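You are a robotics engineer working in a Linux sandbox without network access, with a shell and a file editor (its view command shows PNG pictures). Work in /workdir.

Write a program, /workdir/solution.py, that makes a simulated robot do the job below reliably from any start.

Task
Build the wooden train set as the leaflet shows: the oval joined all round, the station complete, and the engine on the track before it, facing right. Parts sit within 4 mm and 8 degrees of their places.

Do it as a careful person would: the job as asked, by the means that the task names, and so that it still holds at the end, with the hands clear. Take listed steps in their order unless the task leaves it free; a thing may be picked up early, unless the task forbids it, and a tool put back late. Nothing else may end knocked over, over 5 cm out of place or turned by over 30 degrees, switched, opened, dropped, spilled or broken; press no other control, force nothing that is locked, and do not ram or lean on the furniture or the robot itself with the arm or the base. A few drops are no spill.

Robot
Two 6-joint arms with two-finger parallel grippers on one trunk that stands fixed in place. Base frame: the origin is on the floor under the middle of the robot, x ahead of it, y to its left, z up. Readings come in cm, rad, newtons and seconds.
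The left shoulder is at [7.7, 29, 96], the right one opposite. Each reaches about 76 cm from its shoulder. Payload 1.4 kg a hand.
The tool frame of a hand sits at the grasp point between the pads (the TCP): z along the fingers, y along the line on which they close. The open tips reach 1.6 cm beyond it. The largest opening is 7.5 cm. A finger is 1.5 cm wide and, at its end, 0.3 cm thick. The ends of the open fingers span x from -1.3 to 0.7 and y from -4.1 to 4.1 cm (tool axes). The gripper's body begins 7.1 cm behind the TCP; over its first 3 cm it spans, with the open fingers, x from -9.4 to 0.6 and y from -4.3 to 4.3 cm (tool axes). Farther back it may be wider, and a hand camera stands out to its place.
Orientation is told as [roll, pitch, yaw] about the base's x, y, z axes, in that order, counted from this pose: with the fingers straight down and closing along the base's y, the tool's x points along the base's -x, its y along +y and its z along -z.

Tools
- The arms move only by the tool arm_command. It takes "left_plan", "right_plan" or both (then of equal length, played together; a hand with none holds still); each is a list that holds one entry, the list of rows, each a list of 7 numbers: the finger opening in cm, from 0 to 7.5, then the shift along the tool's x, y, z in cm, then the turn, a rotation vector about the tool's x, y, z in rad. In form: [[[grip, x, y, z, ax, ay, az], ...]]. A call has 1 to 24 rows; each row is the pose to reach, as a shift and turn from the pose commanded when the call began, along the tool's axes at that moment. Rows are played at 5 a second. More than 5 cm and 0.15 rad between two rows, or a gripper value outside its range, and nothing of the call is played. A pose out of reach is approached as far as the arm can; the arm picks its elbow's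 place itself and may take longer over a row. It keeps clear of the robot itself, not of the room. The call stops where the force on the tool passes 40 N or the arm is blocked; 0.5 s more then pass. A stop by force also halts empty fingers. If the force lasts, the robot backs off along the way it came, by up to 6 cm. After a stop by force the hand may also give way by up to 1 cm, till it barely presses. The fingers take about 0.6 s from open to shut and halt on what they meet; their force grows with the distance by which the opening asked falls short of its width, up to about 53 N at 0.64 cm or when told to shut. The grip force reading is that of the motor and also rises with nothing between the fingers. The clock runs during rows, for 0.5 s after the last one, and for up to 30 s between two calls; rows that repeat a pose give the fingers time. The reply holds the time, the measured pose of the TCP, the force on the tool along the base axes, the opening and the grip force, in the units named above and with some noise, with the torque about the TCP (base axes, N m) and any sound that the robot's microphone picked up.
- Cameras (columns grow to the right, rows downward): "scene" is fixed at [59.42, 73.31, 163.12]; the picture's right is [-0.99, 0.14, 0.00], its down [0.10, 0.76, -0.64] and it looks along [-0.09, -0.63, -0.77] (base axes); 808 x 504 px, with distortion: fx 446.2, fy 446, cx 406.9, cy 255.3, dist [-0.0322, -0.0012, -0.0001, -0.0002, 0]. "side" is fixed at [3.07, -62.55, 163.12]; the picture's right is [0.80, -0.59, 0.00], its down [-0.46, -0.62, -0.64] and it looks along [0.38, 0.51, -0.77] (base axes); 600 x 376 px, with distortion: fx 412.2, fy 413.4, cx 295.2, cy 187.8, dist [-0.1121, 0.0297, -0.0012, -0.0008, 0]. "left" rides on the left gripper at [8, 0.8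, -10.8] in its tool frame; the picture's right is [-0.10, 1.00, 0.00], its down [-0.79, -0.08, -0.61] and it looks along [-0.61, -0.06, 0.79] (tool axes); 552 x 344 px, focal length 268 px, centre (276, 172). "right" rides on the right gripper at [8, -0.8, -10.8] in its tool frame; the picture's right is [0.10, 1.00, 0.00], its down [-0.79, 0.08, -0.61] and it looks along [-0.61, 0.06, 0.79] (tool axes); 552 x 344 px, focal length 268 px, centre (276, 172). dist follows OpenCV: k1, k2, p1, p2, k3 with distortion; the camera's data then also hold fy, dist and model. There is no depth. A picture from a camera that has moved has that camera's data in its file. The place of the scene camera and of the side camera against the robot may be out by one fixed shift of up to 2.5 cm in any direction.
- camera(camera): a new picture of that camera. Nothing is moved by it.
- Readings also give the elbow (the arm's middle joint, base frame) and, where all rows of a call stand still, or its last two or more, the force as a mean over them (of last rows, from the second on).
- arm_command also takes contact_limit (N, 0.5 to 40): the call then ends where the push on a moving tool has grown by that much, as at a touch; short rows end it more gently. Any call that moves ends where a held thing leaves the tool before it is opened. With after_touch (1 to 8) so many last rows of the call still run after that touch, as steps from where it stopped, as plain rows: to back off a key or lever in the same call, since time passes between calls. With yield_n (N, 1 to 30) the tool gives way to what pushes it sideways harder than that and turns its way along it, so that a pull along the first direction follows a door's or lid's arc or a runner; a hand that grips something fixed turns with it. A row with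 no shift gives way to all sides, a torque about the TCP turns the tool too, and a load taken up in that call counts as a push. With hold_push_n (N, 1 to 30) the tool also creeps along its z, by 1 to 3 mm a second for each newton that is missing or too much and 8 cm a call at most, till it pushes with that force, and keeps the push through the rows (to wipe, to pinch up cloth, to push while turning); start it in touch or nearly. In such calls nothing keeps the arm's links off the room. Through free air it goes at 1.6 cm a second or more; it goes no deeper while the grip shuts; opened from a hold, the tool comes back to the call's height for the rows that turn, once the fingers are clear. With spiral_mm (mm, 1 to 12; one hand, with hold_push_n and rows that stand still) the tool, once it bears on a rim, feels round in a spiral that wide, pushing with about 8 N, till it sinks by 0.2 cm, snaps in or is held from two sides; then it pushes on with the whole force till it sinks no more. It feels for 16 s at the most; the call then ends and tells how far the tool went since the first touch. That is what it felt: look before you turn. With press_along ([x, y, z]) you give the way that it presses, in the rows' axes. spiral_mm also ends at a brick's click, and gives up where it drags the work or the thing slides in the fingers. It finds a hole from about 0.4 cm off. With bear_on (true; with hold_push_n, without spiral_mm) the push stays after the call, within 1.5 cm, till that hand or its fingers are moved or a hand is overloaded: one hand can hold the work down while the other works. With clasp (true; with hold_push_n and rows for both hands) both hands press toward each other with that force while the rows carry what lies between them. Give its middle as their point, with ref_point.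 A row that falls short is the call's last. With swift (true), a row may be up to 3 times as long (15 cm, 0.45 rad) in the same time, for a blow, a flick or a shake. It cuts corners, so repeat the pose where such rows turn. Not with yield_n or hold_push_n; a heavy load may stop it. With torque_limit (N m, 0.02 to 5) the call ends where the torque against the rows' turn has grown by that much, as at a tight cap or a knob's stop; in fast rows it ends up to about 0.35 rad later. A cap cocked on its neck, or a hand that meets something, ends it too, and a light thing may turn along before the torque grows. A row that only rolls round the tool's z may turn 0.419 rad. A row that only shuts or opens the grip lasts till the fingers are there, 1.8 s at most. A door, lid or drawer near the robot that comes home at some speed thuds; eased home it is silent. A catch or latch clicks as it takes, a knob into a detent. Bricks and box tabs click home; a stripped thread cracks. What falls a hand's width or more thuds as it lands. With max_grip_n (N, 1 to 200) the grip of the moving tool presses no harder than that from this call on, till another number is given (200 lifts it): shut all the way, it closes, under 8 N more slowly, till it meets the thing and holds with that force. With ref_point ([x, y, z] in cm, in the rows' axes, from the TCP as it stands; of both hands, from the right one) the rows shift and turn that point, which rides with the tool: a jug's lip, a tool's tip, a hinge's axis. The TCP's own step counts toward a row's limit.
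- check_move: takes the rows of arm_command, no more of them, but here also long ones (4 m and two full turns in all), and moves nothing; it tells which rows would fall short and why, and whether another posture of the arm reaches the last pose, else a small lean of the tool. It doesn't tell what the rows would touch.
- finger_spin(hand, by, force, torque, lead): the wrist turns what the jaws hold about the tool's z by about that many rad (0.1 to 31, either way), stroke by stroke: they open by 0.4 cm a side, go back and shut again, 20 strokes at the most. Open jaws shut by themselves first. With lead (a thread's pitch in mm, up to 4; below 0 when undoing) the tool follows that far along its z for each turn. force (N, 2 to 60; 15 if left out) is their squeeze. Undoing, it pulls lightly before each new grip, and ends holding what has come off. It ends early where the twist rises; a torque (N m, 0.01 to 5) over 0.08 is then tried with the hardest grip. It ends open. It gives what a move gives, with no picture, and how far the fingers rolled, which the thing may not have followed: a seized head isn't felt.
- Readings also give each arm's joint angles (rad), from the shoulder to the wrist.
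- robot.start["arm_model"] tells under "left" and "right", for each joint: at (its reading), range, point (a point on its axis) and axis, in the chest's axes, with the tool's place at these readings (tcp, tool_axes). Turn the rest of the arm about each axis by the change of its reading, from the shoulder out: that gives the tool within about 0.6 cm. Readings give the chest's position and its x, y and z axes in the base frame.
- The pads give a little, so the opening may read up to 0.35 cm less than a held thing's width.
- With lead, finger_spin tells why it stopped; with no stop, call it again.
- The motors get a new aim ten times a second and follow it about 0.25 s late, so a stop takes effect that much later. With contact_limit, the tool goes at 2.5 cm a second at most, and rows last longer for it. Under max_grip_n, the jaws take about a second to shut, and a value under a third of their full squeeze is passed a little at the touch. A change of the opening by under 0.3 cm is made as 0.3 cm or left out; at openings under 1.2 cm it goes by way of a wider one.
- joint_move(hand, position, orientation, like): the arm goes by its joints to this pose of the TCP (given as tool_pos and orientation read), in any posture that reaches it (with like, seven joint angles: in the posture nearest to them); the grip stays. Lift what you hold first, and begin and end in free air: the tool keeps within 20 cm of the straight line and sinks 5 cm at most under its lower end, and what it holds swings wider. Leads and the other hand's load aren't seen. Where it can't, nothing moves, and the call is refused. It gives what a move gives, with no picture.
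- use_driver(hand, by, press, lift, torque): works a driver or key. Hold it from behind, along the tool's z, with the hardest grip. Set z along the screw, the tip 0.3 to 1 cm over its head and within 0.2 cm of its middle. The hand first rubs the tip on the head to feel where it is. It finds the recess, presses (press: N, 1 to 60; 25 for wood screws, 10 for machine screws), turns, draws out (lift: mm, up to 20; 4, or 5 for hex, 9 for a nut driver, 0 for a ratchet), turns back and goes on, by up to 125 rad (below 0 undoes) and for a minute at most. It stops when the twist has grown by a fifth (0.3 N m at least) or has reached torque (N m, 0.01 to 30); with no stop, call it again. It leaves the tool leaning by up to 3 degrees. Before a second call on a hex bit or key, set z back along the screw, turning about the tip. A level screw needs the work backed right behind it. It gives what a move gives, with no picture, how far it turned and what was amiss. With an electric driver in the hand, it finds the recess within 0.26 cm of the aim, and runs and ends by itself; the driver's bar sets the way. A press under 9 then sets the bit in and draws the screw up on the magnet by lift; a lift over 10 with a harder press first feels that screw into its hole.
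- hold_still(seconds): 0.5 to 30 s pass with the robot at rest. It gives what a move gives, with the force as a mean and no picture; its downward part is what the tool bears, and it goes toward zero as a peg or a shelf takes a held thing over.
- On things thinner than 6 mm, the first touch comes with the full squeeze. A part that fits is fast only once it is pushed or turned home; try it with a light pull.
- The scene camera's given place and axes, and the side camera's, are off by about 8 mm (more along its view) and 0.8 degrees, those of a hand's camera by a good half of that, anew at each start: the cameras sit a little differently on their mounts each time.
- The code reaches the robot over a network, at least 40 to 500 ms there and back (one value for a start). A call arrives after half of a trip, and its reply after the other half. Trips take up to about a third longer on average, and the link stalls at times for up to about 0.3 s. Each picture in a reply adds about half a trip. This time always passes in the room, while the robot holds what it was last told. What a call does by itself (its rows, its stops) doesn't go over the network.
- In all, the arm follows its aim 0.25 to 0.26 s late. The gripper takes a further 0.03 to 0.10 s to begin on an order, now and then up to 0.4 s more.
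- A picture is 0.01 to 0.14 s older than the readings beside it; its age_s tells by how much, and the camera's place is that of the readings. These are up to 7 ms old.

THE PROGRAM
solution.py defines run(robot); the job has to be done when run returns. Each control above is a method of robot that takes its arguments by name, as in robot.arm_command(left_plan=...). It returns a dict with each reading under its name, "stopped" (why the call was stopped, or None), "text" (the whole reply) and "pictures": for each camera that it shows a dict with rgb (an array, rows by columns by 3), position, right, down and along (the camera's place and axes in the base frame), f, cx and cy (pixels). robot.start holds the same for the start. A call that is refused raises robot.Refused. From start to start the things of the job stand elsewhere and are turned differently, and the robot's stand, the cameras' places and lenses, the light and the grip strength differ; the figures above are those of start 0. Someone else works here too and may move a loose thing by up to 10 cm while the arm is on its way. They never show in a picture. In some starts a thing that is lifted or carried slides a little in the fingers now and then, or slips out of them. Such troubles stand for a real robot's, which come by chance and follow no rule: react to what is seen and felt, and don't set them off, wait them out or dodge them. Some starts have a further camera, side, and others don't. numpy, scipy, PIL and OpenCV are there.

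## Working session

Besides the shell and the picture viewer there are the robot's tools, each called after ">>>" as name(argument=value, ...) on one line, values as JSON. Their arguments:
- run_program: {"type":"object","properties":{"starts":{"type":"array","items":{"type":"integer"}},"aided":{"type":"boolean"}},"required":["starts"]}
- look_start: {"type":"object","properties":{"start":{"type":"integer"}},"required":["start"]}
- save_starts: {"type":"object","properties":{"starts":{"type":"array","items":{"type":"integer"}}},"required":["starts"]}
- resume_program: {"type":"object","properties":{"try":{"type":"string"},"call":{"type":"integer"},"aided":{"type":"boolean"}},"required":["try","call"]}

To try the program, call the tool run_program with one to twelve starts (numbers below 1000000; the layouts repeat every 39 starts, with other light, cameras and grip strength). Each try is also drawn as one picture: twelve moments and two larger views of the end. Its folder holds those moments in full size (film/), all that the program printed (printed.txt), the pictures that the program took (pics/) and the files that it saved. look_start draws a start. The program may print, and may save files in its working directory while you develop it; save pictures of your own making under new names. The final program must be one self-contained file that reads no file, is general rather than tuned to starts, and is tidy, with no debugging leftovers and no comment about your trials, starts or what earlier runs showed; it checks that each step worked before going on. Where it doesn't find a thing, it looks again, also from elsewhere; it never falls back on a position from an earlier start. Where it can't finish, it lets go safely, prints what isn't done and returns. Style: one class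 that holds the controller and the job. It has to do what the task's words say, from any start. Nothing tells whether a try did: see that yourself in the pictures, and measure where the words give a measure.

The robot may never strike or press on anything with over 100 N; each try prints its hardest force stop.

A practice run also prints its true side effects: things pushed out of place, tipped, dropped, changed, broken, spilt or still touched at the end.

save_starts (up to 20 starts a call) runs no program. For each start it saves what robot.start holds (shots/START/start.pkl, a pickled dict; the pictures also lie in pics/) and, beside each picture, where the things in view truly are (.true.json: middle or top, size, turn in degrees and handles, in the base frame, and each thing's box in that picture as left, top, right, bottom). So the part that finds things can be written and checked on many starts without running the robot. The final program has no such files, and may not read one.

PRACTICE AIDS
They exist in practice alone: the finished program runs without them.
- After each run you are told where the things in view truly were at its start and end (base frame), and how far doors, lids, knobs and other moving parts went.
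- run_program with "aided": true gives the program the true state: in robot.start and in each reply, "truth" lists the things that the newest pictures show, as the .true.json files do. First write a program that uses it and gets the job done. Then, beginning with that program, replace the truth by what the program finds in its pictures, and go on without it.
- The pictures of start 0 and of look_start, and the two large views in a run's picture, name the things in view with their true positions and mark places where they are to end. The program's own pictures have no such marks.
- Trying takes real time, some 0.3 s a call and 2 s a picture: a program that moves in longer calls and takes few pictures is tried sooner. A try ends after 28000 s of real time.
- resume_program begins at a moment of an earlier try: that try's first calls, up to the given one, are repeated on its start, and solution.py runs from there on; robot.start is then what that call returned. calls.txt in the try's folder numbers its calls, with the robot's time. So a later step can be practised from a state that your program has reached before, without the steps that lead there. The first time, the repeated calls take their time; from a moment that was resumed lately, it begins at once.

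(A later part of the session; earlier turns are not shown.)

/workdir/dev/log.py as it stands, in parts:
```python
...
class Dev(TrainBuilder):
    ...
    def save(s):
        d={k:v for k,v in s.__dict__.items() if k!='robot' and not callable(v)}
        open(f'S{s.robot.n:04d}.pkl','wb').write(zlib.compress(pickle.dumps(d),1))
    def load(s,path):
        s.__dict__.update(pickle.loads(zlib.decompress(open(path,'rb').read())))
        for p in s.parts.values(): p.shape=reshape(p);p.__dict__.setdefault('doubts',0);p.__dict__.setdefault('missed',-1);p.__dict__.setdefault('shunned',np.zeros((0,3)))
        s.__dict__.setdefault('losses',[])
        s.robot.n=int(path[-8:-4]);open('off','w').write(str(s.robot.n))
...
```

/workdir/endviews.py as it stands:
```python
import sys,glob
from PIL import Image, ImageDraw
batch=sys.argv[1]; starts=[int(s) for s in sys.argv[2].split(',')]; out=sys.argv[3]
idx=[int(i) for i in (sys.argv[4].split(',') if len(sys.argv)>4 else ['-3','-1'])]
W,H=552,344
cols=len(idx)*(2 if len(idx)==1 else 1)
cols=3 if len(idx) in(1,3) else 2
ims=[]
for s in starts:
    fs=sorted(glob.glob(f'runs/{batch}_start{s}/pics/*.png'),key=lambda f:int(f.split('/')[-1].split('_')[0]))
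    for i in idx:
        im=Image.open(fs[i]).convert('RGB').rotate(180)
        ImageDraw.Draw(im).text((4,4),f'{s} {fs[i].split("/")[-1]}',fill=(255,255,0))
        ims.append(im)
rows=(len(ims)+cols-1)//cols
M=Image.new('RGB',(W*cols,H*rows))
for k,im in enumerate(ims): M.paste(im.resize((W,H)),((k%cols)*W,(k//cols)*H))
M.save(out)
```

>>> run_program(starts=[317,324,325,326,327,328,329,330,331,332,333,334])

```text
start 317: the program ran to its end; ended at 850 s after 601 calls; force stops 0; side effects: none; picture: runs/055_start317/film.png
truly, at the start (base frame, cm): toy station middle [27.8, 3.3, 74.9], turned -84.0 degrees; curved track middle [46.6, -9.3, 74.6], turned -11.0 degrees; curved track middle [35.6, -20.5, 74.6], turned 94.0 degrees; curved track middle [28.7, -22.7, 74.6], turned -92.0 degrees; curved track middle [18.1, -22.6, 74.6], turned -98.0 degrees; straight track middle [21.2, -33.0, 74.6], turned -8.0 degrees; curved track middle [51.3, 28.9, 74.6], turned -14.0 degrees; curved track middle [39.3, 38.0, 74.6], turned -85.0 degrees; curved track middle [24.4, 20.2, 74.6], turned 147.0 degrees; curved track middle [23.8, 40.6, 74.6], turned 169.0 degrees; toy engine middle [19.9, 49.4, 76.6], turned 17.0 degrees; roof post middle [61.4, -32.8, 77.0], turned 86.0 degrees; roof post middle [36.8, -30.2, 77.0], turned -65.0 degrees; toy signal middle [54.5, -15.8, 77.5], turned -85.0 degrees; toy tree middle [30.9, 29.2, 77.3], turned 59.0 degrees; toy tree middle [53.2, -20.5, 77.3], turned -100.0 degrees
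truly, at the end (base frame, cm): toy station middle [30.6, 4.3, 74.9], turned -89.0 degrees; curved track middle [40.4, -11.5, 74.6], turned 23.0 degrees; curved track middle [32.8, -12.0, 74.6], turned -21.0 degrees; curved track middle [31.4, 20.4, 74.6], turned -156.0 degrees; curved track middle [26.6, 14.8, 74.6], turned -111.0 degrees; straight track middle [45.9, 5.5, 74.6], turned 91.0 degrees; curved track middle [45.3, -5.9, 74.6], turned 69.0 degrees; curved track middle [27.2, -7.1, 74.6], turned -66.0 degrees; curved track middle [44.6, 15.9, 74.6], turned 114.0 degrees; curved track middle [38.8, 20.9, 74.6], turned 159.0 degrees; toy engine middle [25.8, 4.3, 77.6], turned -89.0 degrees; roof post middle [31.8, 1.4, 77.5], turned 178.0 degrees; roof post middle [31.8, 7.4, 77.5], turned -32.0 degrees; toy signal middle [29.8, -3.2, 78.0], turned -89.0 degrees; toy tree middle [35.7, 12.0, 77.8], turned 60.0 degrees; toy tree middle [35.9, -3.0, 77.8], turned 130.0 degrees
Setback: the curve is not where it was expected
Setback: the right arm was stopped: stopped in row 15 (right hand): the arm was blocked (arm near the robot's body); the commanded pose is now the measured one
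The train set is built.

start 324: the program ran to its end; ended at 649 s after 520 calls; force stops 0; side effects: none; picture: runs/055_start324/film.png
truly, at the start (base frame, cm): toy station middle [42.0, 11.5, 74.9], turned -83.0 degrees; curved track middle [59.4, -3.8, 74.6], turned -116.0 degrees; curved track middle [44.7, -6.6, 74.6], turned 164.0 degrees; curved track middle [33.5, -20.5, 74.6], turned -54.0 degrees; curved track middle [27.9, -2.2, 74.6], turned -95.0 degrees; straight track middle [43.0, -35.5, 74.6], turned 0.0 degrees; curved track middle [46.8, 32.5, 74.6], turned -101.0 degrees; curved track middle [60.6, 44.2, 74.6], turned -147.0 degrees; curved track middle [36.9, 37.8, 74.6], turned 69.0 degrees; curved track middle [30.5, 26.9, 74.6], turned 160.0 degrees; toy engine middle [28.9, 54.9, 76.6], turned -12.0 degrees; roof post middle [50.2, -17.1, 77.0], turned 82.0 degrees; roof post middle [64.6, -37.7, 77.0], turned -91.0 degrees; toy signal middle [59.2, -24.1, 77.5], turned -114.0 degrees; toy tree middle [27.7, 37.9, 77.3], turned -44.0 degrees; toy tree middle [60.6, -14.1, 77.3], turned -7.0 degrees
truly, at the end (base frame, cm): toy station middle [32.5, 4.4, 74.9], turned -89.0 degrees; curved track middle [28.4, 14.9, 74.6], turned -112.0 degrees; curved track middle [42.1, -11.5, 74.6], turned 24.0 degrees; curved track middle [34.7, -12.0, 74.6], turned -21.0 degrees; curved track middle [33.4, 20.6, 74.6], turned -156.0 degrees; straight track middle [47.7, 5.4, 74.6], turned 91.0 degrees; curved track middle [47.1, -6.0, 74.6], turned 69.0 degrees; curved track middle [40.8, 21.0, 74.6], turned 159.0 degrees; curved track middle [29.0, -7.0, 74.6], turned -67.0 degrees; curved track middle [46.4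, 15.9, 74.6], turned 113.0 degrees; toy engine middle [27.6, 4.4, 77.6], turned -90.0 degrees; roof post middle [33.7, 7.3, 77.5], turned -48.0 degrees; roof post middle [33.6, 1.4, 77.5], turned -82.0 degrees; toy signal middle [31.8, -3.1, 78.0], turned -89.0 degrees; toy tree middle [37.6, 12.0, 77.8], turned 171.0 degrees; toy tree middle [37.8, -3.0, 77.8], turned -54.0 degrees
Setback: the curve is not where it was expected
The train set is built.

start 325: the program ran to its end; ended at 908 s after 635 calls; force stops 0; side effects: none; picture: runs/055_start325/film.png
truly, at the start (base frame, cm): toy station middle [46.5, 11.7, 74.9], turned 22.0 degrees; curved track middle [76.1, -12.1, 74.6], turned 126.0 degrees; curved track middle [49.2, -8.7, 74.6], turned 139.0 degrees; curved track middle [47.3, -20.1, 74.6], turned 170.0 degrees; curved track middle [36.9, -5.9, 74.6], turned -84.0 degrees; straight track middle [41.9, -32.8, 74.6], turned -1.0 degrees; curved track middle [63.6, 21.0, 74.6], turned 113.0 degrees; curved track middle [49.4, 31.8, 74.6], turned 52.0 degrees; curved track middle [55.4, 45.9, 74.6], turned 74.0 degrees; curved track middle [33.0, 31.4, 74.6], turned -91.0 degrees; toy engine middle [37.5, 55.3, 76.6], turned -111.0 degrees; roof post middle [36.5, -14.9, 77.0], turned -25.0 degrees; roof post middle [30.8, -24.0, 77.0], turned 47.0 degrees; toy signal middle [66.4, -26.7, 77.5], turned -82.0 degrees; toy tree middle [65.4, 56.2, 77.3], turned -167.0 degrees; toy tree middle [64.5, -33.5, 77.3], turned 66.0 degrees
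truly, at the end (base frame, cm): toy station middle [35.4, 6.3, 74.9], turned -90.0 degrees; curved track middle [31.4, 16.8, 74.6], turned -111.0 degrees; curved track middle [44.9, -9.7, 74.6], turned 23.0 degrees; curved track middle [49.9, -4.2, 74.6], turned 68.0 degrees; curved track middle [37.4, -10.1, 74.6], turned -22.0 degrees; straight track middle [50.8, 7.3, 74.6], turned 90.0 degrees; curved track middle [36.3, 22.4, 74.6], turned -157.0 degrees; curved track middle [49.4, 17.8, 74.6], turned 113.0 degrees; curved track middle [43.9, 22.8, 74.6], turned 158.0 degrees; curved track middle [31.9, -5.1, 74.6], turned -67.0 degrees; toy engine middle [30.6, 6.3, 77.6], turned -91.0 degrees; roof post middle [36.7, 9.3, 77.5], turned -26.0 degrees; roof post middle [36.6, 3.3, 77.5], turned -143.0 degrees; toy signal middle [34.6, -1.2, 78.0], turned -89.0 degrees; toy tree middle [40.7, -1.1, 77.8], turned 78.0 degrees; toy tree middle [40.6, 13.8, 77.8], turned 157.0 degrees
The train set is built.

start 326: the program ran to its end; ended at 681 s after 518 calls; force stops 0; side effects: none; picture: runs/055_start326/film.png
truly, at the start (base frame, cm): toy station middle [43.6, 3.8, 74.9], turned 65.0 degrees; curved track middle [60.4, -23.4, 74.6], turned 151.0 degrees; curved track middle [46.0, -23.3, 74.6], turned 97.0 degrees; curved track middle [37.3, -24.4, 74.6], turned -90.0 degrees; curved track middle [29.3, -25.7, 74.6], turned -78.0 degrees; straight track middle [31.2, -49.1, 74.6], turned -84.0 degrees; curved track middle [57.9, 18.6, 74.6], turned 94.0 degrees; curved track middle [49.2, 26.0, 74.6], turned -95.0 degrees; curved track middle [39.0, 29.0, 74.6], turned 77.0 degrees; curved track middle [29.0, 32.9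, 74.6], turned -73.0 degrees; toy engine middle [39.3, 54.5, 76.6], turned 95.0 degrees; roof post middle [53.9, -10.9, 77.0], turned -48.0 degrees; roof post middle [41.7, -43.3, 77.0], turned 53.0 degrees; toy signal middle [41.4, -37.2, 77.5], turned -95.0 degrees; toy tree middle [49.4, 37.6, 77.3], turned 116.0 degrees; toy tree middle [36.8, -15.1, 77.3], turned -28.0 degrees
truly, at the end (base frame, cm): toy station middle [32.2, 1.7, 74.9], turned -89.0 degrees; curved track middle [33.0, 17.7, 74.6], turned -157.0 degrees; curved track middle [34.4, -14.7, 74.6], turned -21.0 degrees; curved track middle [46.9, -8.7, 74.6], turned 69.0 degrees; curved track middle [41.9, -14.3, 74.6], turned 24.0 degrees; straight track middle [47.5, 2.8, 74.6], turned 91.0 degrees; curved track middle [28.0, 12.1, 74.6], turned -111.0 degrees; curved track middle [28.8, -9.7, 74.6], turned -66.0 degrees; curved track middle [46.2, 13.3, 74.6], turned 113.0 degrees; curved track middle [40.5, 18.2, 74.6], turned 159.0 degrees; toy engine middle [27.3, 1.5, 77.6], turned -89.0 degrees; roof post middle [33.4, -1.3, 77.5], turned 21.0 degrees; roof post middle [33.3, 4.7, 77.5], turned -18.0 degrees; toy signal middle [31.6, -5.8, 78.0], turned -89.0 degrees; toy tree middle [37.2, 9.4, 77.8], turned -71.0 degrees; toy tree middle [37.5, -5.7, 77.8], turned 66.0 degrees
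The train set is built.

start 327: the program ran to its end; ended at 708 s after 508 calls; force stops 0; side effects: none; picture: runs/055_start327/film.png
truly, at the start (base frame, cm): toy station middle [33.5, -0.7, 74.9], turned -119.0 degrees; curved track middle [53.0, -26.8, 74.6], turned 95.0 degrees; curved track middle [43.5, -25.5, 74.6], turned 102.0 degrees; curved track middle [35.5, -25.2, 74.6], turned 90.0 degrees; curved track middle [24.6, -25.1, 74.6], turned -59.0 degrees; straight track middle [32.3, -41.1, 74.6], turned -101.0 degrees; curved track middle [57.3, 27.9, 74.6], turned -88.0 degrees; curved track middle [48.3, 22.7, 74.6], turned -84.0 degrees; curved track middle [39.7, 20.6, 74.6], turned -78.0 degrees; curved track middle [24.1, 32.7, 74.6], turned -73.0 degrees; toy engine middle [24.6, 45.9, 76.6], turned 85.0 degrees; roof post middle [51.7, -46.4, 77.0], turned 145.0 degrees; roof post middle [48.2, -36.2, 77.0], turned 69.0 degrees; toy signal middle [54.1, -36.2, 77.5], turned -75.0 degrees; toy tree middle [52.2, 40.6, 77.3], turned -115.0 degrees; toy tree middle [66.0, -36.6, 77.3], turned 160.0 degrees
truly, at the end (base frame, cm): toy station middle [31.4, 4.3, 74.9], turned -89.0 degrees; curved track middle [41.1, -11.6, 74.6], turned 24.0 degrees; curved track middle [46.0, -6.0, 74.6], turned 68.0 degrees; curved track middle [33.5, -12.0, 74.6], turned -21.0 degrees; curved track middle [27.3, 14.9, 74.6], turned -111.0 degrees; straight track middle [46.6, 5.6, 74.6], turned 91.0 degrees; curved track middle [39.8, 20.9, 74.6], turned 158.0 degrees; curved track middle [45.3, 15.9, 74.6], turned 114.0 degrees; curved track middle [28.0, -7.0, 74.6], turned -67.0 degrees; curved track middle [32.2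, 20.4, 74.6], turned -156.0 degrees; toy engine middle [26.6, 4.3, 77.6], turned -90.0 degrees; roof post middle [32.7, 1.3, 77.5], turned -15.0 degrees; roof post middle [32.5, 7.4, 77.5], turned 140.0 degrees; toy signal middle [30.7, -3.1, 78.0], turned -89.0 degrees; toy tree middle [36.5, 12.0, 77.8], turned -130.0 degrees; toy tree middle [36.8, -3.1, 77.8], turned 89.0 degrees
Setback: the signal is not where it was expected
The train set is built.

start 328: the program ran to its end; ended at 745 s after 581 calls; force stops 0; side effects: none; picture: runs/055_start328/film.png
truly, at the start (base frame, cm): toy station middle [41.6, 1.3, 74.9], turned -40.0 degrees; curved track middle [74.1, -32.5, 74.6], turned 21.0 degrees; curved track middle [58.9, -22.8, 74.6], turned -85.0 degrees; curved track middle [47.8, -30.9, 74.6], turned 52.0 degrees; curved track middle [37.4, -26.8, 74.6], turned -97.0 degrees; straight track middle [41.0, -48.0, 74.6], turned -27.0 degrees; curved track middle [63.9, 39.9, 74.6], turned 152.0 degrees; curved track middle [43.3, 19.8, 74.6], turned -80.0 degrees; curved track middle [50.8, 37.4, 74.6], turned 79.0 degrees; curved track middle [40.9, 33.0, 74.6], turned -108.0 degrees; toy engine middle [33.9, 58.0, 76.6], turned -18.0 degrees; roof post middle [50.1, -12.6, 77.0], turned 35.0 degrees; roof post middle [55.2, -39.3, 77.0], turned -161.0 degrees; toy signal middle [66.7, -23.7, 77.5], turned -67.0 degrees; toy tree middle [42.1, 46.5, 77.3], turned 47.0 degrees; toy tree middle [72.8, -40.6, 77.3], turned -83.0 degrees
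truly, at the end (base frame, cm): toy station middle [35.1, 6.1, 74.9], turned -90.0 degrees; curved track middle [36.1, 22.2, 74.6], turned -157.0 degrees; curved track middle [31.1, 16.6, 74.6], turned -112.0 degrees; curved track middle [37.0, -10.3, 74.6], turned -22.0 degrees; curved track middle [44.6, -9.9, 74.6], turned 23.0 degrees; straight track middle [50.4, 6.9, 74.6], turned 91.0 degrees; curved track middle [43.6, 22.5, 74.6], turned 158.0 degrees; curved track middle [49.1, 17.5, 74.6], turned 113.0 degrees; curved track middle [31.5, -5.2, 74.6], turned -68.0 degrees; curved track middle [49.7, -4.5, 74.6], turned 67.0 degrees; toy engine middle [30.3, 6.1, 77.6], turned -90.0 degrees; roof post middle [36.2, 9.1, 77.5], turned 71.0 degrees; roof post middle [36.2, 3.1, 77.5], turned -121.0 degrees; toy signal middle [34.3, -1.5, 78.0], turned -89.0 degrees; toy tree middle [40.2, 13.7, 77.8], turned -128.0 degrees; toy tree middle [40.3, -1.4, 77.8], turned 110.0 degrees
Setback: the curve is not where it was expected
The train set is built.

start 329: the program ran to its end; ended at 959 s after 601 calls; force stops 0; side effects: none; picture: runs/055_start329/film.png
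truly, at the start (base frame, cm): toy station middle [44.4, 9.1, 74.9], turned 4.0 degrees; curved track middle [64.7, -16.3, 74.6], turned -14.0 degrees; curved track middle [52.9, -18.3, 74.6], turned -83.0 degrees; curved track middle [41.7, -8.1, 74.6], turned -94.0 degrees; curved track middle [33.3, -5.5, 74.6], turned -66.0 degrees; straight track middle [45.4, -31.0, 74.6], turned -21.0 degrees; curved track middle [62.6, 31.7, 74.6], turned -47.0 degrees; curved track middle [51.9, 43.2, 74.6], turned -95.0 degrees; curved track middle [38.5, 46.4, 74.6], turned 78.0 degrees; curved track middle [37.8, 32.9, 74.6], turned -138.0 degrees; toy engine middle [35.0, 56.9, 76.6], turned -28.0 degrees; roof post middle [63.3, 9.9, 77.0], turned 117.0 degrees; roof post middle [36.1, -38.5, 77.0], turned -156.0 degrees; toy signal middle [63.5, -22.0, 77.5], turned -89.0 degrees; toy tree middle [62.3, 48.7, 77.3], turned -113.0 degrees; toy tree middle [69.8, -32.0, 77.3], turned -30.0 degrees
truly, at the end (base frame, cm): toy station middle [35.1, 5.8, 74.9], turned -89.0 degrees; curved track middle [31.0, 16.2, 74.6], turned -111.0 degrees; curved track middle [37.3, -10.5, 74.6], turned -22.0 degrees; curved track middle [36.0, 21.9, 74.6], turned -156.0 degrees; curved track middle [44.8, -10.1, 74.6], turned 24.0 degrees; straight track middle [50.4, 7.0, 74.6], turned 91.0 degrees; curved track middle [43.4, 22.3, 74.6], turned 159.0 degrees; curved track middle [49.6, -4.6, 74.6], turned 68.0 degrees; curved track middle [31.8, -5.6, 74.6], turned -67.0 degrees; curved track middle [49.1, 17.4, 74.6], turned 114.0 degrees; toy engine middle [30.4, 5.8, 77.6], turned -89.0 degrees; roof post middle [36.3, 2.9, 77.5], turned -68.0 degrees; roof post middle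 [36.3, 8.8, 77.5], turned -47.0 degrees; toy signal middle [34.4, -1.7, 78.0], turned -88.0 degrees; toy tree middle [40.2, 13.4, 77.8], turned 111.0 degrees; toy tree middle [40.4, -1.6, 77.8], turned -15.0 degrees
The train set is built.

start 330: the program ran to its end; ended at 560 s after 460 calls; force stops 0; side effects: none; picture: runs/055_start330/film.png
truly, at the start (base frame, cm): toy station middle [39.1, -2.5, 74.9], turned 46.0 degrees; curved track middle [59.5, -31.6, 74.6], turned -159.0 degrees; curved track middle [48.1, -28.4, 74.6], turned 74.0 degrees; curved track middle [38.2, -32.0, 74.6], turned -98.0 degrees; curved track middle [25.9, -27.4, 74.6], turned -84.0 degrees; straight track middle [37.5, -45.1, 74.6], turned -7.0 degrees; curved track middle [59.0, 18.6, 74.6], turned -86.0 degrees; curved track middle [46.6, 24.3, 74.6], turned -55.0 degrees; curved track middle [36.9, 24.2, 74.6], turned 83.0 degrees; curved track middle [27.3, 31.9, 74.6], turned -93.0 degrees; toy engine middle [26.9, 40.8, 76.6], turned -2.0 degrees; roof post middle [48.6, -46.6, 77.0], turned 169.0 degrees; roof post middle [53.3, -49.2, 77.0], turned -61.0 degrees; toy signal middle [46.8, -38.3, 77.5], turned -64.0 degrees; toy tree middle [28.5, 51.2, 77.3], turned 163.0 degrees; toy tree middle [54.7, -6.4, 77.3], turned 119.0 degrees
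truly, at the end (base frame, cm): toy station middle [32.5, -4.4, 74.9], turned -88.0 degrees; curved track middle [28.4, 6.1, 74.6], turned -110.0 degrees; curved track middle [34.9, -20.7, 74.6], turned -21.0 degrees; curved track middle [29.3, -15.9, 74.6], turned -67.0 degrees; curved track middle [42.4, -20.3, 74.6], turned 24.0 degrees; straight track middle [47.9, -3.1, 74.6], turned 92.0 degrees; curved track middle [40.7, 12.3, 74.6], turned 159.0 degrees; curved track middle [33.3, 11.8, 74.6], turned -156.0 degrees; curved track middle [47.3, -14.6, 74.6], turned 69.0 degrees; curved track middle [46.4, 7.5, 74.6], turned 114.0 degrees; toy engine middle [27.8, -4.4, 77.6], turned -88.0 degrees; roof post middle [33.6, -1.4, 77.5], turned -106.0 degrees; roof post middle [33.8, -7.4, 77.5], turned 52.0 degrees; toy signal middle [31.9, -11.9, 78.0], turned -88.0 degrees; toy tree middle [37.5, 3.3, 77.8], turned -153.0 degrees; toy tree middle [37.9, -11.8, 77.8], turned 119.0 degrees
Setback: the fingers did not close on the station as they should
The train set is built.

start 331: the program ran to its end; ended at 750 s after 561 calls; force stops 0; side effects: none; picture: runs/055_start331/film.png
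truly, at the start (base frame, cm): toy station middle [49.6, -0.5, 74.9], turned 51.0 degrees; curved track middle [68.9, -24.5, 74.6], turned 154.0 degrees; curved track middle [54.7, -17.7, 74.6], turned -9.0 degrees; curved track middle [44.3, -23.1, 74.6], turned 92.0 degrees; curved track middle [30.9, -23.5, 74.6], turned -94.0 degrees; straight track middle [36.6, -42.9, 74.6], turned -17.0 degrees; curved track middle [57.0, 44.9, 74.6], turned -96.0 degrees; curved track middle [52.1, 25.6, 74.6], turned 114.0 degrees; curved track middle [43.4, 25.9, 74.6], turned 96.0 degrees; curved track middle [31.9, 24.2, 74.6], turned -73.0 degrees; toy engine middle [34.3, 38.7, 76.6], turned -118.0 degrees; roof post middle [32.5, -6.2, 77.0], turned 6.0 degrees; roof post middle [61.9, -42.0, 77.0], turned -17.0 degrees; toy signal middle [51.4, -41.6, 77.5], turned -117.0 degrees; toy tree middle [57.3, 15.9, 77.3], turned -27.0 degrees; toy tree middle [57.1, -42.4, 77.3], turned -114.0 degrees
truly, at the end (base frame, cm): toy station middle [34.9, -5.5, 74.9], turned -90.0 degrees; curved track middle [30.9, 5.0, 74.6], turned -111.0 degrees; curved track middle [44.4, -21.5, 74.6], turned 22.0 degrees; curved track middle [36.8, -21.9, 74.6], turned -22.0 degrees; curved track middle [31.3, -16.9, 74.6], turned -67.0 degrees; straight track middle [50.2, -4.5, 74.6], turned 90.0 degrees; curved track middle [35.8, 10.6, 74.6], turned -157.0 degrees; curved track middle [48.9, 6.1, 74.6], turned 114.0 degrees; curved track middle [49.3, -16.0, 74.6], turned 68.0 degrees; curved track middle [43.2, 10.9, 74.6], turned 158.0 degrees; toy engine middle [30.0, -5.5, 77.6], turned -89.0 degrees; roof post middle [36.0, -2.5, 77.5], turned -93.0 degrees; roof post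 middle [36.0, -8.5, 77.5], turned 86.0 degrees; toy signal middle [34.1, -13.0, 78.0], turned -89.0 degrees; toy tree middle [40.1, -12.9, 77.8], turned -39.0 degrees; toy tree middle [39.9, 2.1, 77.8], turned -42.0 degrees
Setback: the curve is not where it was expected
The train set is built.

start 332: the program ran to its end; ended at 797 s after 517 calls; force stops 0; side effects: none; picture: runs/055_start332/film.png
truly, at the start (base frame, cm): toy station middle [44.3, 13.2, 74.9], turned 98.0 degrees; curved track middle [60.7, 1.8, 74.6], turned 79.0 degrees; curved track middle [41.8, -8.5, 74.6], turned 18.0 degrees; curved track middle [46.2, -19.5, 74.6], turned -63.0 degrees; curved track middle [37.2, -21.6, 74.6], turned -99.0 degrees; straight track middle [39.4, -31.0, 74.6], turned 0.0 degrees; curved track middle [61.7, 40.3, 74.6], turned -73.0 degrees; curved track middle [50.5, 39.0, 74.6], turned -70.0 degrees; curved track middle [41.4, 36.1, 74.6], turned 86.0 degrees; curved track middle [31.5, 33.6, 74.6], turned 101.0 degrees; toy engine middle [37.7, 52.3, 76.6], turned 132.0 degrees; roof post middle [54.9, -10.7, 77.0], turned -81.0 degrees; roof post middle [29.7, -37.6, 77.0], turned -134.0 degrees; toy signal middle [63.1, -27.6, 77.5], turned -90.0 degrees; toy tree middle [46.4, 53.8, 77.3], turned -70.0 degrees; toy tree middle [43.7, -42.5, 77.3], turned -10.0 degrees
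truly, at the end (base frame, cm): toy station middle [34.6, 6.4, 74.9], turned -88.0 degrees; curved track middle [30.3, 16.8, 74.6], turned -110.0 degrees; curved track middle [36.9, -10.0, 74.6], turned -21.0 degrees; curved track middle [31.4, -5.1, 74.6], turned -66.0 degrees; curved track middle [44.5, -9.4, 74.6], turned 24.0 degrees; straight track middle [49.9, 7.7, 74.6], turned 92.0 degrees; curved track middle [35.2, 22.5, 74.6], turned -156.0 degrees; curved track middle [42.7, 23.1, 74.6], turned 158.0 degrees; curved track middle [48.4, 18.1, 74.6], turned 114.0 degrees; curved track middle [49.3, -3.8, 74.6], turned 69.0 degrees; toy engine middle [29.9, 6.3, 77.5], turned -88.0 degrees; roof post middle [35.8, 3.4, 77.5], turned -19.0 degrees; roof post middle [35.8, 9.4, 77.5], turned -26.0 degrees; toy signal middle [34.0, -1.1, 78.0], turned -88.0 degrees; toy tree middle [39.7, 14.1, 77.8], turned -90.0 degrees; toy tree middle [40.0, -0.9, 77.8], turned 41.0 degrees
Setback: the fingers did not close on the station as they should
The train set is built.

start 333: the program ran to its end; ended at 702 s after 530 calls; force stops 0; side effects: none; picture: runs/055_start333/film.png
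truly, at the start (base frame, cm): toy station middle [31.1, 9.4, 74.9], turned 177.0 degrees; curved track middle [59.3, -22.0, 74.6], turned -87.0 degrees; curved track middle [43.0, -10.1, 74.6], turned 78.0 degrees; curved track middle [36.0, -22.7, 74.6], turned -92.0 degrees; curved track middle [28.2, -6.3, 74.6], turned -109.0 degrees; straight track middle [30.8, -33.2, 74.6], turned -7.0 degrees; curved track middle [51.9, 19.3, 74.6], turned -85.0 degrees; curved track middle [43.1, 27.6, 74.6], turned -81.0 degrees; curved track middle [33.8, 32.1, 74.6], turned 105.0 degrees; curved track middle [24.6, 33.3, 74.6], turned -97.0 degrees; toy engine middle [28.3, 50.2, 76.6], turned 15.0 degrees; roof post middle [64.2, -6.6, 77.0], turned -143.0 degrees; roof post middle [43.9, -18.2, 77.0], turned 139.0 degrees; toy signal middle [47.5, -19.8, 77.5], turned -70.0 degrees; toy tree middle [43.2, 56.1, 77.3], turned 114.0 degrees; toy tree middle [55.6, -2.6, 77.3], turned -77.0 degrees
truly, at the end (base frame, cm): toy station middle [31.1, -3.8, 74.9], turned -89.0 degrees; curved track middle [45.5, -14.3, 74.6], turned 68.0 degrees; curved track middle [27.5, -15.3, 74.6], turned -67.0 degrees; curved track middle [33.1, -20.2, 74.6], turned -22.0 degrees; curved track middle [40.5, -19.9, 74.6], turned 23.0 degrees; straight track middle [46.3, -2.9, 74.6], turned 90.0 degrees; curved track middle [32.1, 12.3, 74.6], turned -157.0 degrees; curved track middle [39.5, 12.6, 74.6], turned 158.0 degrees; curved track middle [45.0, 7.7, 74.6], turned 113.0 degrees; curved track middle [27.0, 6.7, 74.6], turned -112.0 degrees; toy engine middle [26.2, -3.8, 77.6], turned -88.0 degrees; roof post middle [32.3, -6.8, 77.5], turned -41.0 degrees; roof post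 middle [32.2, -0.8, 77.5], turned -63.0 degrees; toy signal middle [30.3, -11.3, 78.0], turned -89.0 degrees; toy tree middle [36.2, 3.7, 77.8], turned 19.0 degrees; toy tree middle [36.3, -11.2, 77.8], turned 143.0 degrees
The train set is built.

start 334: the program ran to its end; ended at 768 s after 576 calls; force stops 0; side effects: none; picture: runs/055_start334/film.png
truly, at the start (base frame, cm): toy station middle [47.0, 6.2, 74.9], turned -17.0 degrees; curved track middle [66.2, -12.9, 74.6], turned 86.0 degrees; curved track middle [58.4, -15.1, 74.6], turned 79.0 degrees; curved track middle [46.6, -25.4, 74.6], turned -95.0 degrees; curved track middle [42.4, -12.1, 74.6], turned -74.0 degrees; straight track middle [55.5, -38.6, 74.6], turned 99.0 degrees; curved track middle [60.8, 43.5, 74.6], turned -6.0 degrees; curved track middle [57.4, 27.3, 74.6], turned -84.0 degrees; curved track middle [48.1, 27.0, 74.6], turned -70.0 degrees; curved track middle [37.1, 25.4, 74.6], turned -86.0 degrees; toy engine middle [47.1, 56.9, 76.6], turned 92.0 degrees; roof post middle [73.6, -15.3, 77.0], turned -158.0 degrees; roof post middle [49.3, -13.8, 77.0], turned 173.0 degrees; toy signal middle [61.2, -37.1, 77.5], turned -106.0 degrees; toy tree middle [40.9, 45.1, 77.3], turned 122.0 degrees; toy tree middle [63.1, -44.8, 77.3], turned 71.0 degrees
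truly, at the end (base frame, cm): toy station middle [39.4, -5.9, 74.9], turned -90.0 degrees; curved track middle [35.3, 4.7, 74.6], turned -111.0 degrees; curved track middle [48.8, -21.8, 74.6], turned 22.0 degrees; curved track middle [35.8, -17.2, 74.6], turned -68.0 degrees; curved track middle [41.4, -22.3, 74.6], turned -22.0 degrees; straight track middle [54.6, -4.9, 74.6], turned 90.0 degrees; curved track middle [40.3, 10.2, 74.6], turned -157.0 degrees; curved track middle [47.9, 10.7, 74.6], turned 158.0 degrees; curved track middle [53.8, -16.3, 74.6], turned 69.0 degrees; curved track middle [53.5, 5.7, 74.6], turned 113.0 degrees; toy engine middle [34.6, -5.8, 77.6], turned -91.0 degrees; roof post middle [40.5, -8.9, 77.5], turned -143.0 degrees; roof post middle [40.6, -2.8, 77.5], turned -29.0 degrees; toy signal middle [38.6, -13.4, 78.0], turned -90.0 degrees; toy tree middle [44.6, 1.8, 77.8], turned -81.0 degrees; toy tree middle [44.5, -13.3, 77.8], turned 83.0 degrees
The train set is built.
```

```bash
cd /workdir && cmp solution.py final_v2.py && echo unchanged && cat > m055.txt <<'EOF'
317 30.6 4.3 -89 40.4 -11.5 23 32.8 -12.0 -21 31.4 20.4 -156 26.6 14.8 -111 45.9 5.5 91 45.3 -5.9 69 27.2 -7.1 -66 44.6 15.9 114 38.8 20.9 159 25.8 4.3 -89 31.8 1.4 31.8 7.4 29.8 -3.2 -89 35.7 12.0 35.9 -3.0
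324 32.5 4.4 -89 28.4 14.9 -112 42.1 -11.5 24 34.7 -12.0 -21 33.4 20.6 -156 47.7 5.4 91 47.1 -6.0 69 40.8 21.0 159 29.0 -7.0 -67 46.4 15.9 113 27.6 4.4 -90 33.7 7.3 33.6 1.4 31.8 -3.1 -89 37.6 12.0 37.8 -3.0
325 35.4 6.3 -90 31.4 16.8 -111 44.9 -9.7 23 49.9 -4.2 68 37.4 -10.1 -22 50.8 7.3 90 36.3 22.4 -157 49.4 17.8 113 43.9 22.8 158 31.9 -5.1 -67 30.6 6.3 -91 36.7 9.3 36.6 3.3 34.6 -1.2 -89 40.7 -1.1 40.6 13.8
326 32.2 1.7 -89 33.0 17.7 -157 34.4 -14.7 -21 46.9 -8.7 69 41.9 -14.3 24 47.5 2.8 91 28.0 12.1 -111 28.8 -9.7 -66 46.2 13.3 113 40.5 18.2 159 27.3 1.5 -89 33.4 -1.3 33.3 4.7 31.6 -5.8 -89 37.2 9.4 37.5 -5.7
327 31.4 4.3 -89 41.1 -11.6 24 46.0 -6.0 68 33.5 -12.0 -21 27.3 14.9 -111 46.6 5.6 91 39.8 20.9 158 45.3 15.9 114 28.0 -7.0 -67 32.2 20.4 -156 26.6 4.3 -90 32.7 1.3 32.5 7.4 30.7 -3.1 -89 36.5 12.0 36.8 -3.1
328 35.1 6.1 -90 36.1 22.2 -157 31.1 16.6 -112 37.0 -10.3 -22 44.6 -9.9 23 50.4 6.9 91 43.6 22.5 158 49.1 17.5 113 31.5 -5.2 -68 49.7 -4.5 67 30.3 6.1 -90 36.2 9.1 36.2 3.1 34.3 -1.5 -89 40.2 13.7 40.3 -1.4
329 35.1 5.8 -89 31.0 16.2 -111 37.3 -10.5 -22 36.0 21.9 -156 44.8 -10.1 24 50.4 7.0 91 43.4 22.3 159 49.6 -4.6 68 31.8 -5.6 -67 49.1 17.4 114 30.4 5.8 -89 36.3 2.9 36.3 8.8 34.4 -1.7 -88 40.2 13.4 40.4 -1.6
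330 32.5 -4.4 -88 28.4 6.1 -110 34.9 -20.7 -21 29.3 -15.9 -67 42.4 -20.3 24 47.9 -3.1 92 40.7 12.3 159 33.3 11.8 -156 47.3 -14.6 69 46.4 7.5 114 27.8 -4.4 -88 33.6 -1.4 33.8 -7.4 31.9 -11.9 -88 37.5 3.3 37.9 -11.8
331 34.9 -5.5 -90 30.9 5.0 -111 44.4 -21.5 22 36.8 -21.9 -22 31.3 -16.9 -67 50.2 -4.5 90 35.8 10.6 -157 48.9 6.1 114 49.3 -16.0 68 43.2 10.9 158 30.0 -5.5 -89 36.0 -2.5 36.0 -8.5 34.1 -13.0 -89 40.1 -12.9 39.9 2.1
332 34.6 6.4 -88 30.3 16.8 -110 36.9 -10.0 -21 31.4 -5.1 -66 44.5 -9.4 24 49.9 7.7 92 35.2 22.5 -156 42.7 23.1 158 48.4 18.1 114 49.3 -3.8 69 29.9 6.3 -88 35.8 3.4 35.8 9.4 34.0 -1.1 -88 39.7 14.1 40.0 -0.9
333 31.1 -3.8 -89 45.5 -14.3 68 27.5 -15.3 -67 33.1 -20.2 -22 40.5 -19.9 23 46.3 -2.9 90 32.1 12.3 -157 39.5 12.6 158 45.0 7.7 113 27.0 6.7 -112 26.2 -3.8 -88 32.3 -6.8 32.2 -0.8 30.3 -11.3 -89 36.2 3.7 36.3 -11.2
334 39.4 -5.9 -90 35.3 4.7 -111 48.8 -21.8 22 35.8 -17.2 -68 41.4 -22.3 -22 54.6 -4.9 90 40.3 10.2 -157 47.9 10.7 158 53.8 -16.3 69 53.5 5.7 113 34.6 -5.8 -91 40.5 -8.9 40.6 -2.8 38.6 -13.4 -90 44.6 1.8 44.5 -13.3
EOF
python3 meas.py m055.txt; python3 endviews.py 055 317,324,325,326,327,328,329,330,331,332,333,334 v/e055.png -1; grep -v "camera$\|arm_command$" runs/055_start317/calls.txt | head; grep -h -o "the arm was blocked[^;]*" runs/04[4-9]*/log.txt runs/05*/log.txt runs/04[4-9]*/printed.txt runs/05*/printed.txt 2>/dev/null | sort | uniq -c; grep -l "blocked" runs/04[0-9]*/log.txt runs/05*/log.txt runs/04[0-9]*/printed.txt runs/05*/printed.txt
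```

```text
unchanged
317 track 1.9 mm 0.6 deg | engine 0.8 mm 0.1 deg | dowels 1.2 mm, signal 0.1 deg
324 track 1.2 mm 0.8 deg | engine 1.2 mm 0.7 deg | dowels 1.4 mm, signal 0.3 deg
325 track 1.6 mm 1.3 deg | engine 0.2 mm 1.2 deg | dowels 1.1 mm, signal 0.8 deg
326 track 1.8 mm 0.8 deg | engine 1.4 mm 0.3 deg | dowels 0.9 mm, signal 0.3 deg
327 track 1.8 mm 0.7 deg | engine 1.0 mm 1.2 deg | dowels 1.3 mm, signal 0.2 deg
328 track 1.7 mm 0.8 deg | engine 0.3 mm 0.3 deg | dowels 1.2 mm, signal 0.7 deg
329 track 1.4 mm 0.7 deg | engine 1.2 mm 0.2 deg | dowels 0.9 mm, signal 1.2 deg
330 track 1.9 mm 1.1 deg | engine 1.7 mm 0.4 deg | dowels 0.6 mm, signal 0.4 deg
331 track 1.7 mm 1.0 deg | engine 1.1 mm 0.5 deg | dowels 1.5 mm, signal 0.5 deg
332 track 1.1 mm 1.0 deg | engine 1.0 mm 0.5 deg | dowels 1.2 mm, signal 0.5 deg
333 track 1.8 mm 0.5 deg | engine 1.1 mm 1.5 deg | dowels 0.8 mm, signal 0.5 deg
334 track 2.1 mm 1.4 deg | engine 1.1 mm 1.1 deg | dowels 1.9 mm, signal 0.1 deg
1 1.6 s joint_move
2 3.2 s joint_move
172 273.8 s joint_move
337 485.0 s joint_move
      3 the arm was blocked
      1 the arm was blocked (arm near the robot's body)
runs/047_start211/log.txt
runs/048_start211/log.txt
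runs/048_start216/log.txt
runs/055_start317/printed.txt
```

View /workdir/v/e055.png

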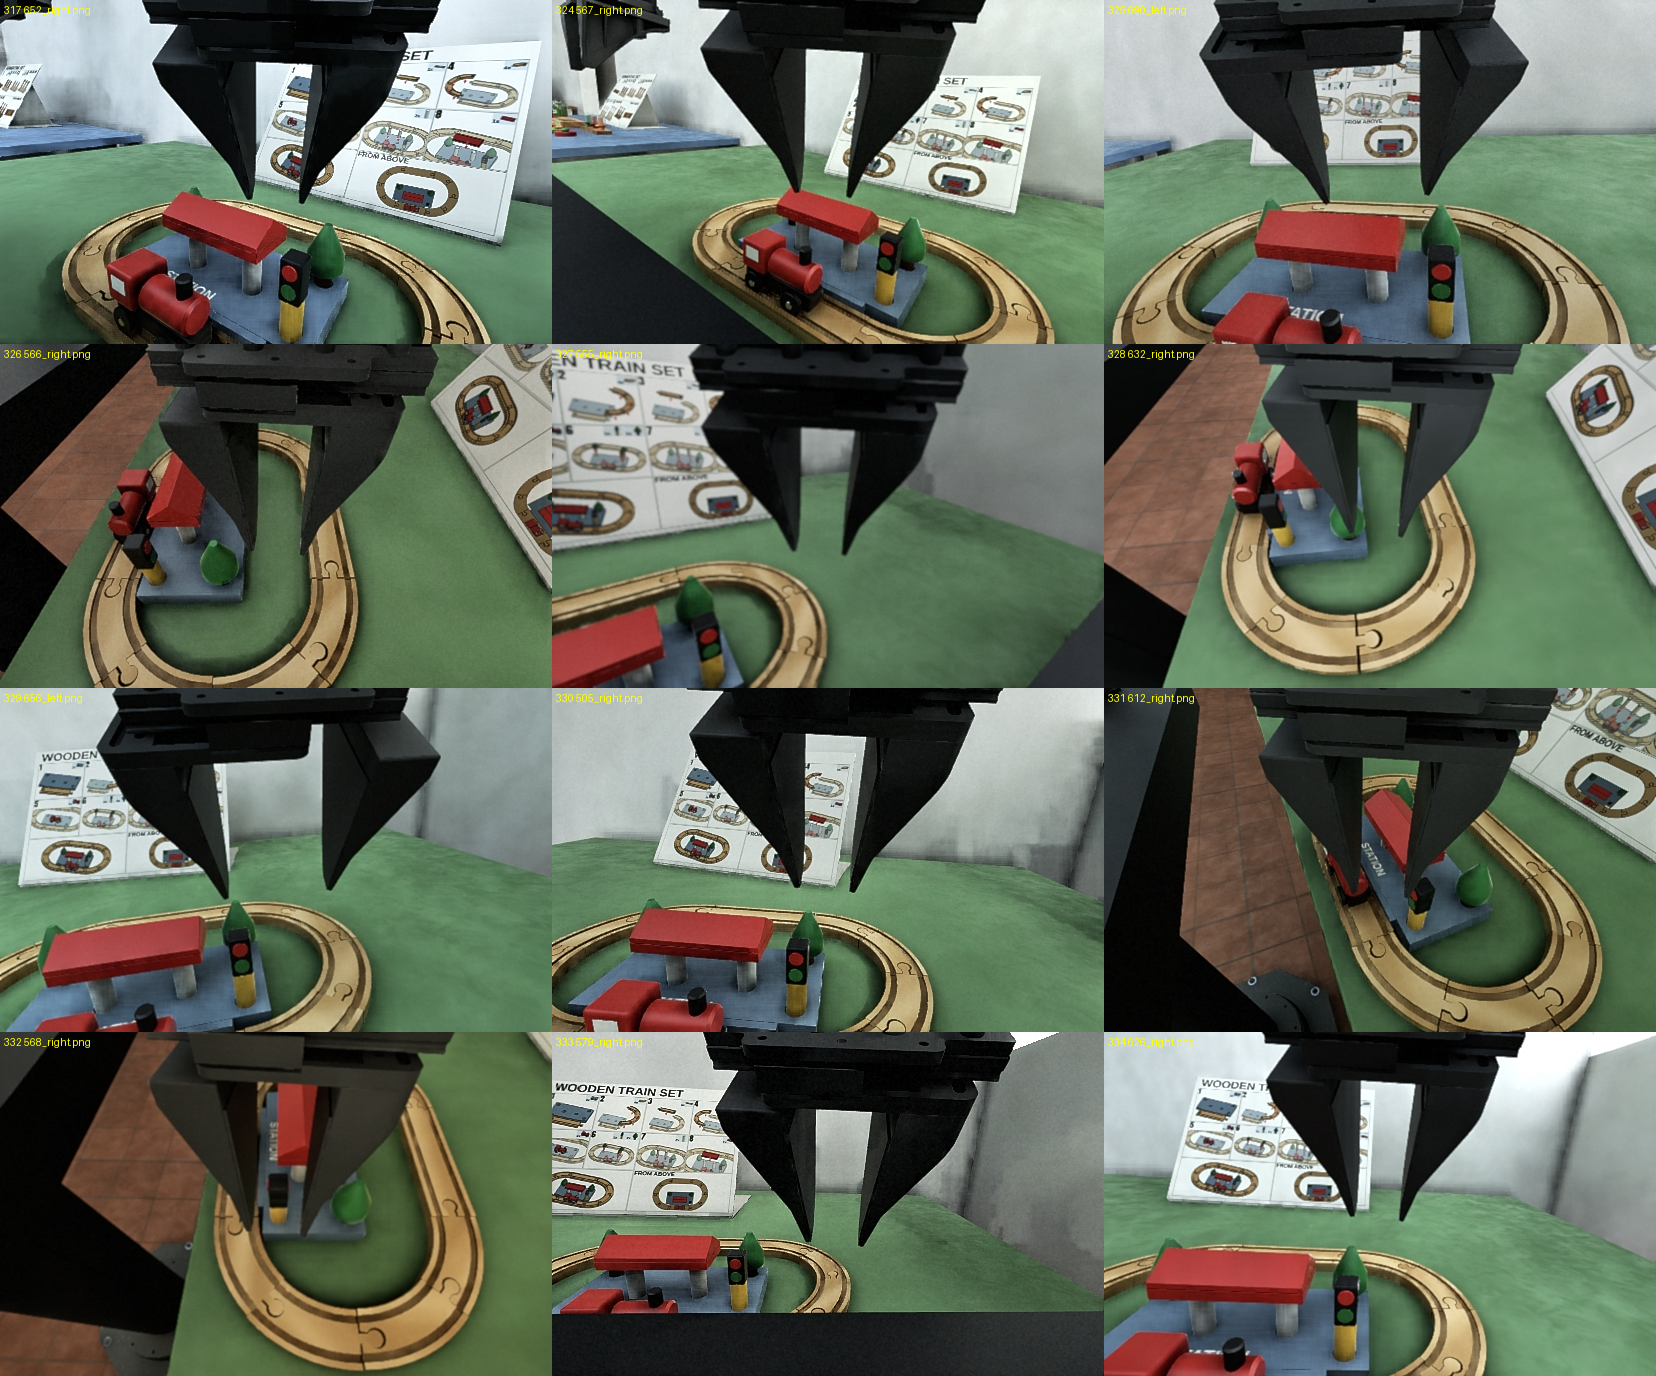

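```bash
cd /workdir && sed -n 318,345p runs/055_start317/calls.txt | tr '\n' '|'; echo; ls runs/055_start317/film; cat > pr.py <<'EOF'
import sys,glob,json
import numpy as np
from PIL import Image, ImageDraw
run,lo,hi,out=sys.argv[1],int(sys.argv[2]),int(sys.argv[3]),sys.argv[4]
fs=sorted(glob.glob(f'runs/{run}/pics/*.png'),key=lambda f:int(f.split('/')[-1].split('_')[0]))
ims=[]
for f in fs:
    n=int(f.split('/')[-1].split('_')[0])
    if lo<=n<=hi:
        j=json.load(open(f[:-4]+'.json'))
        im=Image.open(f).convert('RGB').rotate(180).resize((414,258))
        ImageDraw.Draw(im).text((4,4),f.split('/')[-1]+' '+str(np.round(j['position']))+str(np.round(j['along'],2)),fill=(255,255,0));ims.append(im)
ims=ims[:12]
M=Image.new('RGB',(414*4,258*((len(ims)+3)//4)))
for k,im in enumerate(ims): M.paste(im,((k%4)*414,(k//4)*258))
M.save(out)
EOF
python3 pr.py 055_start317 350 378 v/s.png; sed -n '/    def obstacles/,/    def squatters/p' solution.py | head -150
```

```text
318 459.5 s arm_command|319 461.3 s arm_command|320 462.6 s arm_command|321 462.7 s camera|322 467.2 s arm_command|323 467.3 s camera|324 469.1 s arm_command|325 469.3 s camera|326 471.8 s arm_command|327 472.0 s camera|328 473.7 s arm_command|329 473.8 s camera|330 475.5 s arm_command|331 475.6 s camera|332 477.1 s arm_command|333 478.8 s arm_command|334 479.0 s camera|335 483.2 s arm_command|336 484.1 s arm_command|337 485.0 s joint_move|338 485.1 s camera|339 487.7 s arm_command|340 490.2 s arm_command|341 490.4 s camera|342 491.4 s arm_command|343 492.5 s arm_command|344 495.0 s arm_command|345 496.3 s arm_command|
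00_0s.png
01_42s.png
02_69s.png
03_112s.png
04_159s.png
05_200s.png
06_279s.png
07_350s.png
08_483s.png
09_666s.png
10_739s.png
11_850s.png
    def obstacles(self, part):
        """Charts of what to keep off when moving a part, each with the price of not doing so."""
        loose = {other.slot for other in self.loose()}
        movable = with_headroom(
            self.standing([other for other in self.others(part) if other.slot in loose]))
        fixed = self.standing([other for other in self.others(part) if other.slot not in loose])
        fixed = np.maximum(fixed, widen(self.walls, 0.5))
        everything = np.maximum(with_headroom(fixed), movable)
        return [(widen(fixed, 0.25), np.inf), (widen(movable, 0.5), BLOCKED),
                (widen(everything, 0.75), 1.0), (widen(everything, 1.5), 0.4)]

    def tool_costs(self, arm, tools, opening, obstacles, costs):
        """Adds to costs how awkward it is for a hand to come down to each of some poses."""
        costs = costs + np.zeros(tools.shape[:-2])
        for height in (0, 1.5):
            able = np.isfinite(costs)
            joints = self.joints_for(arm, shift(z=height) @ tools[able])
            snags = sum(abs(joints - snag).max(1) < 0.25 for snag in arm.snags)
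            costs[able] += awkwardness(arm.side, joints) + 0.8 * snags
        able = np.isfinite(costs)
        points = carry(tools[able], hand_points(opening))
        under = cells(points)
        for chart, price in obstacles:
            costs[able] += np.where((points[..., 2] < chart[under]).any(-1), price, 0)
        return costs

    def seating_costs(self, arm, shape, poses, obstacles, costs=0.0):
        """The same for each seat of a part and each plain grip. The camera should have a free view
        and look well down, but not straight along a part that stands tall."""
        plain = shape.grasps[0]
        tools = poses[:, None] @ plain.grips
        mouths = poses[:, None, None, :3, 3] + (0, 0, 2.0)
        lines = mouths + np.linspace(0.15, 0.8, 12)[:, None] * (carry(tools, [CAMERA]) - mouths)
        costs = (costs + 2 * (lines[..., 2] < obstacles[0][0][cells(lines)]).any(-1)
                 + 8 * np.maximum(np.arccos(-tools[..., 2, 2].clip(-1, 1)) - 0.4, 0)
                 + 12 * (shape.centre[2] > 2.9) * np.maximum(tools[..., 2, 0], 0))
        return self.tool_costs(arm, tools, plain.opening, obstacles, costs)

    def pick_costs(self, arm, part, way, obstacles):
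        """The cost of each grip of a grasp, on a part where it lies."""
        poses, costs = part.pose @ way.swings, way.costs
        if way.skew:
            costs = costs + sum(np.where(clearance(chart, poses, part.shape.sole) < -0.1, price, 0)
                                for chart, price in obstacles)
            obstacles = obstacles + [(widen(self.standing([part]), 0.25), np.inf)]
        return self.tool_costs(arm, poses @ way.grips, way.opening, obstacles, costs)

    def plan(self, part, goals, obstacles, extra=None):
        """The easiest way to take a part straight to its seat or, given an extra cost for each,
        to one of some spots. There, if need be, a held part is left aslant as it hangs."""
        shape, best, holder = part.shape, Record(cost=np.inf, part=part), self.holder(part)
        ways = shape.grasps[:1] if extra is None or holder else shape.grasps
        for way, arm in product(ways, [holder] if holder else self.arms):
            if holder:
                grips = np.array([inverse(part.pose) @ self.tool(arm), arm.hold])
                costs = np.array([0, np.inf if extra is None else 2 * BLOCKED])
            else:
                grips, costs = way.grips, self.pick_costs(arm, part, way, obstacles)
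            if extra is None and not holder:
                costs = self.seating_costs(arm, shape, goals, obstacles, costs)
            else:
                costs = costs + (0 if extra is None else extra[:, None])
                costs = self.tool_costs(arm, goals[:, None] @ grips, way.width + 1.4, obstacles,
                                        np.where(costs < best.cost, costs, np.inf))
            if shape.hinge is not None:
                ends = goals[:, None] @ np.array([tipping(shape, grip)[-1] for grip in grips])
                leaning = goals[:, 2, 2] < 0
                costs[leaning] = self.tool_costs(arm, ends[leaning], way.width + 1.4, obstacles,
                                                 costs[leaning])
            goal, grip = np.unravel_index(costs.argmin(), costs.shape)
            if costs[goal, grip] < best.cost:
                best = Record(cost=costs[goal, grip], part=part, arm=arm, goal=goals[goal], way=way,
                              grip=grips[grip], swing=way.swings[grip])
        return best

    def stopovers(self, part, shape, goals, obstacles, aside):
        """Free spots for a part in some shape, and the costs of going on from them to one of some
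        poses. A part that is put aside stays clear of the oval."""
        plain = shape.grasps[0]
        x, y, yaw = self.random.uniform((20, -55, -PI), (66, 55, PI), (4000, 3)).T
        if shape is MODELS["signal"]:
            yaw = yaw / 5 - PI / 2
        near = middle(part.shape, part.pose)[:2, None]
        x[:48], y[:48] = near
        x[48:200], y[48:200] = near + self.random.normal(0, 6, (2, 152))
        spots = flat(x, y, yaw) @ shift(*-shape.centre[:2])
        taken = self.standing(self.others(part))
        taken[cells(part.shunned[part.shunned[:, 2] < 2 * shape.centre[2] + 1.5])] = 1
        taken = np.max([widen(taken, 2.25), widen(self.walls, 6), grow(~self.top, 10)], axis=0)
        oval = widen(relief((step.shape, self.site @ step.pose) for step in OVAL), 3.5)
        spots = spots[clearance(taken, spots, shape.sole) >= 0][:400]
        inside = clearance(oval, spots, shape.sole) < 0
        onward = np.full(len(spots), 12.0)
        for arm in self.arms:
            costs = self.seating_costs(arm, shape, goals, obstacles, plain.costs).min(0)
            easy = np.argsort(costs)[:24]
            costs = self.tool_costs(arm, spots[:, None] @ plain.grips[easy], plain.opening,
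                                    obstacles, costs[easy])
            onward = np.minimum(onward, costs.min(1))
        ways = np.linalg.norm(spots[:, :3, 3] - part.pose[:3, 3], axis=1)
        onward += 0.3 * (clearance(grow(~self.top, 28), spots, shape.sole) < 0)
        return spots, onward + np.where(inside, np.inf if aside else 0.3, 0) + 0.02 * ways

    def plan_stopover(self, part, goals, obstacles, aside):
        """The best way to a free spot. A toppled part is stood up there or, failing that, laid so
        that it can be."""
        spots, extra = self.stopovers(part, MODELS[part.kind], goals, obstacles, aside)
        if part.shape is not MODELS[part.kind]:
            spots = spots @ righted(part.shape)
            lying, more = self.stopovers(part, part.shape, spots[-100:], obstacles, aside)
            spots, extra = np.vstack([spots, lying]), np.r_[extra, more + 2]
        return self.plan(part, spots, obstacles, extra)

    def blocker(self, plan, margin=0.5):
        """Another loose part that is in the way of a plan, if there is one. It is to shun that
        room when it is put aside."""
        part, way, swung = plan.part, plan.way, plan.part.pose @ plan.swing
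        points = [carry(plan.goal @ plan.grip, hand_points(way.width + 1.4))]
        if not plan.arm.held:
            points.append(carry(swung @ plan.grip, hand_points(way.opening)))
            if way.skew:
                points.append(carry(swung, part.shape.sole) + [0, 0, 0.1])
        for other in self.loose():
            chart = widen(with_headroom(self.standing([other])), margin)
            if other is not part and clearance(chart, np.eye(4), np.vstack(points)) < 0:
                other.shunned = np.vstack(points)
                return other
        return None

    def check_room(self, plan):
        """Fails if a part has turned up in the way of a plan."""
        blocker = self.blocker(plan, 0.0)
        if blocker:
            raise RuntimeError(f"the {blocker.kind} is in the way of the {plan.part.kind}")

    def squatters(self, shape, poses, margin):
```

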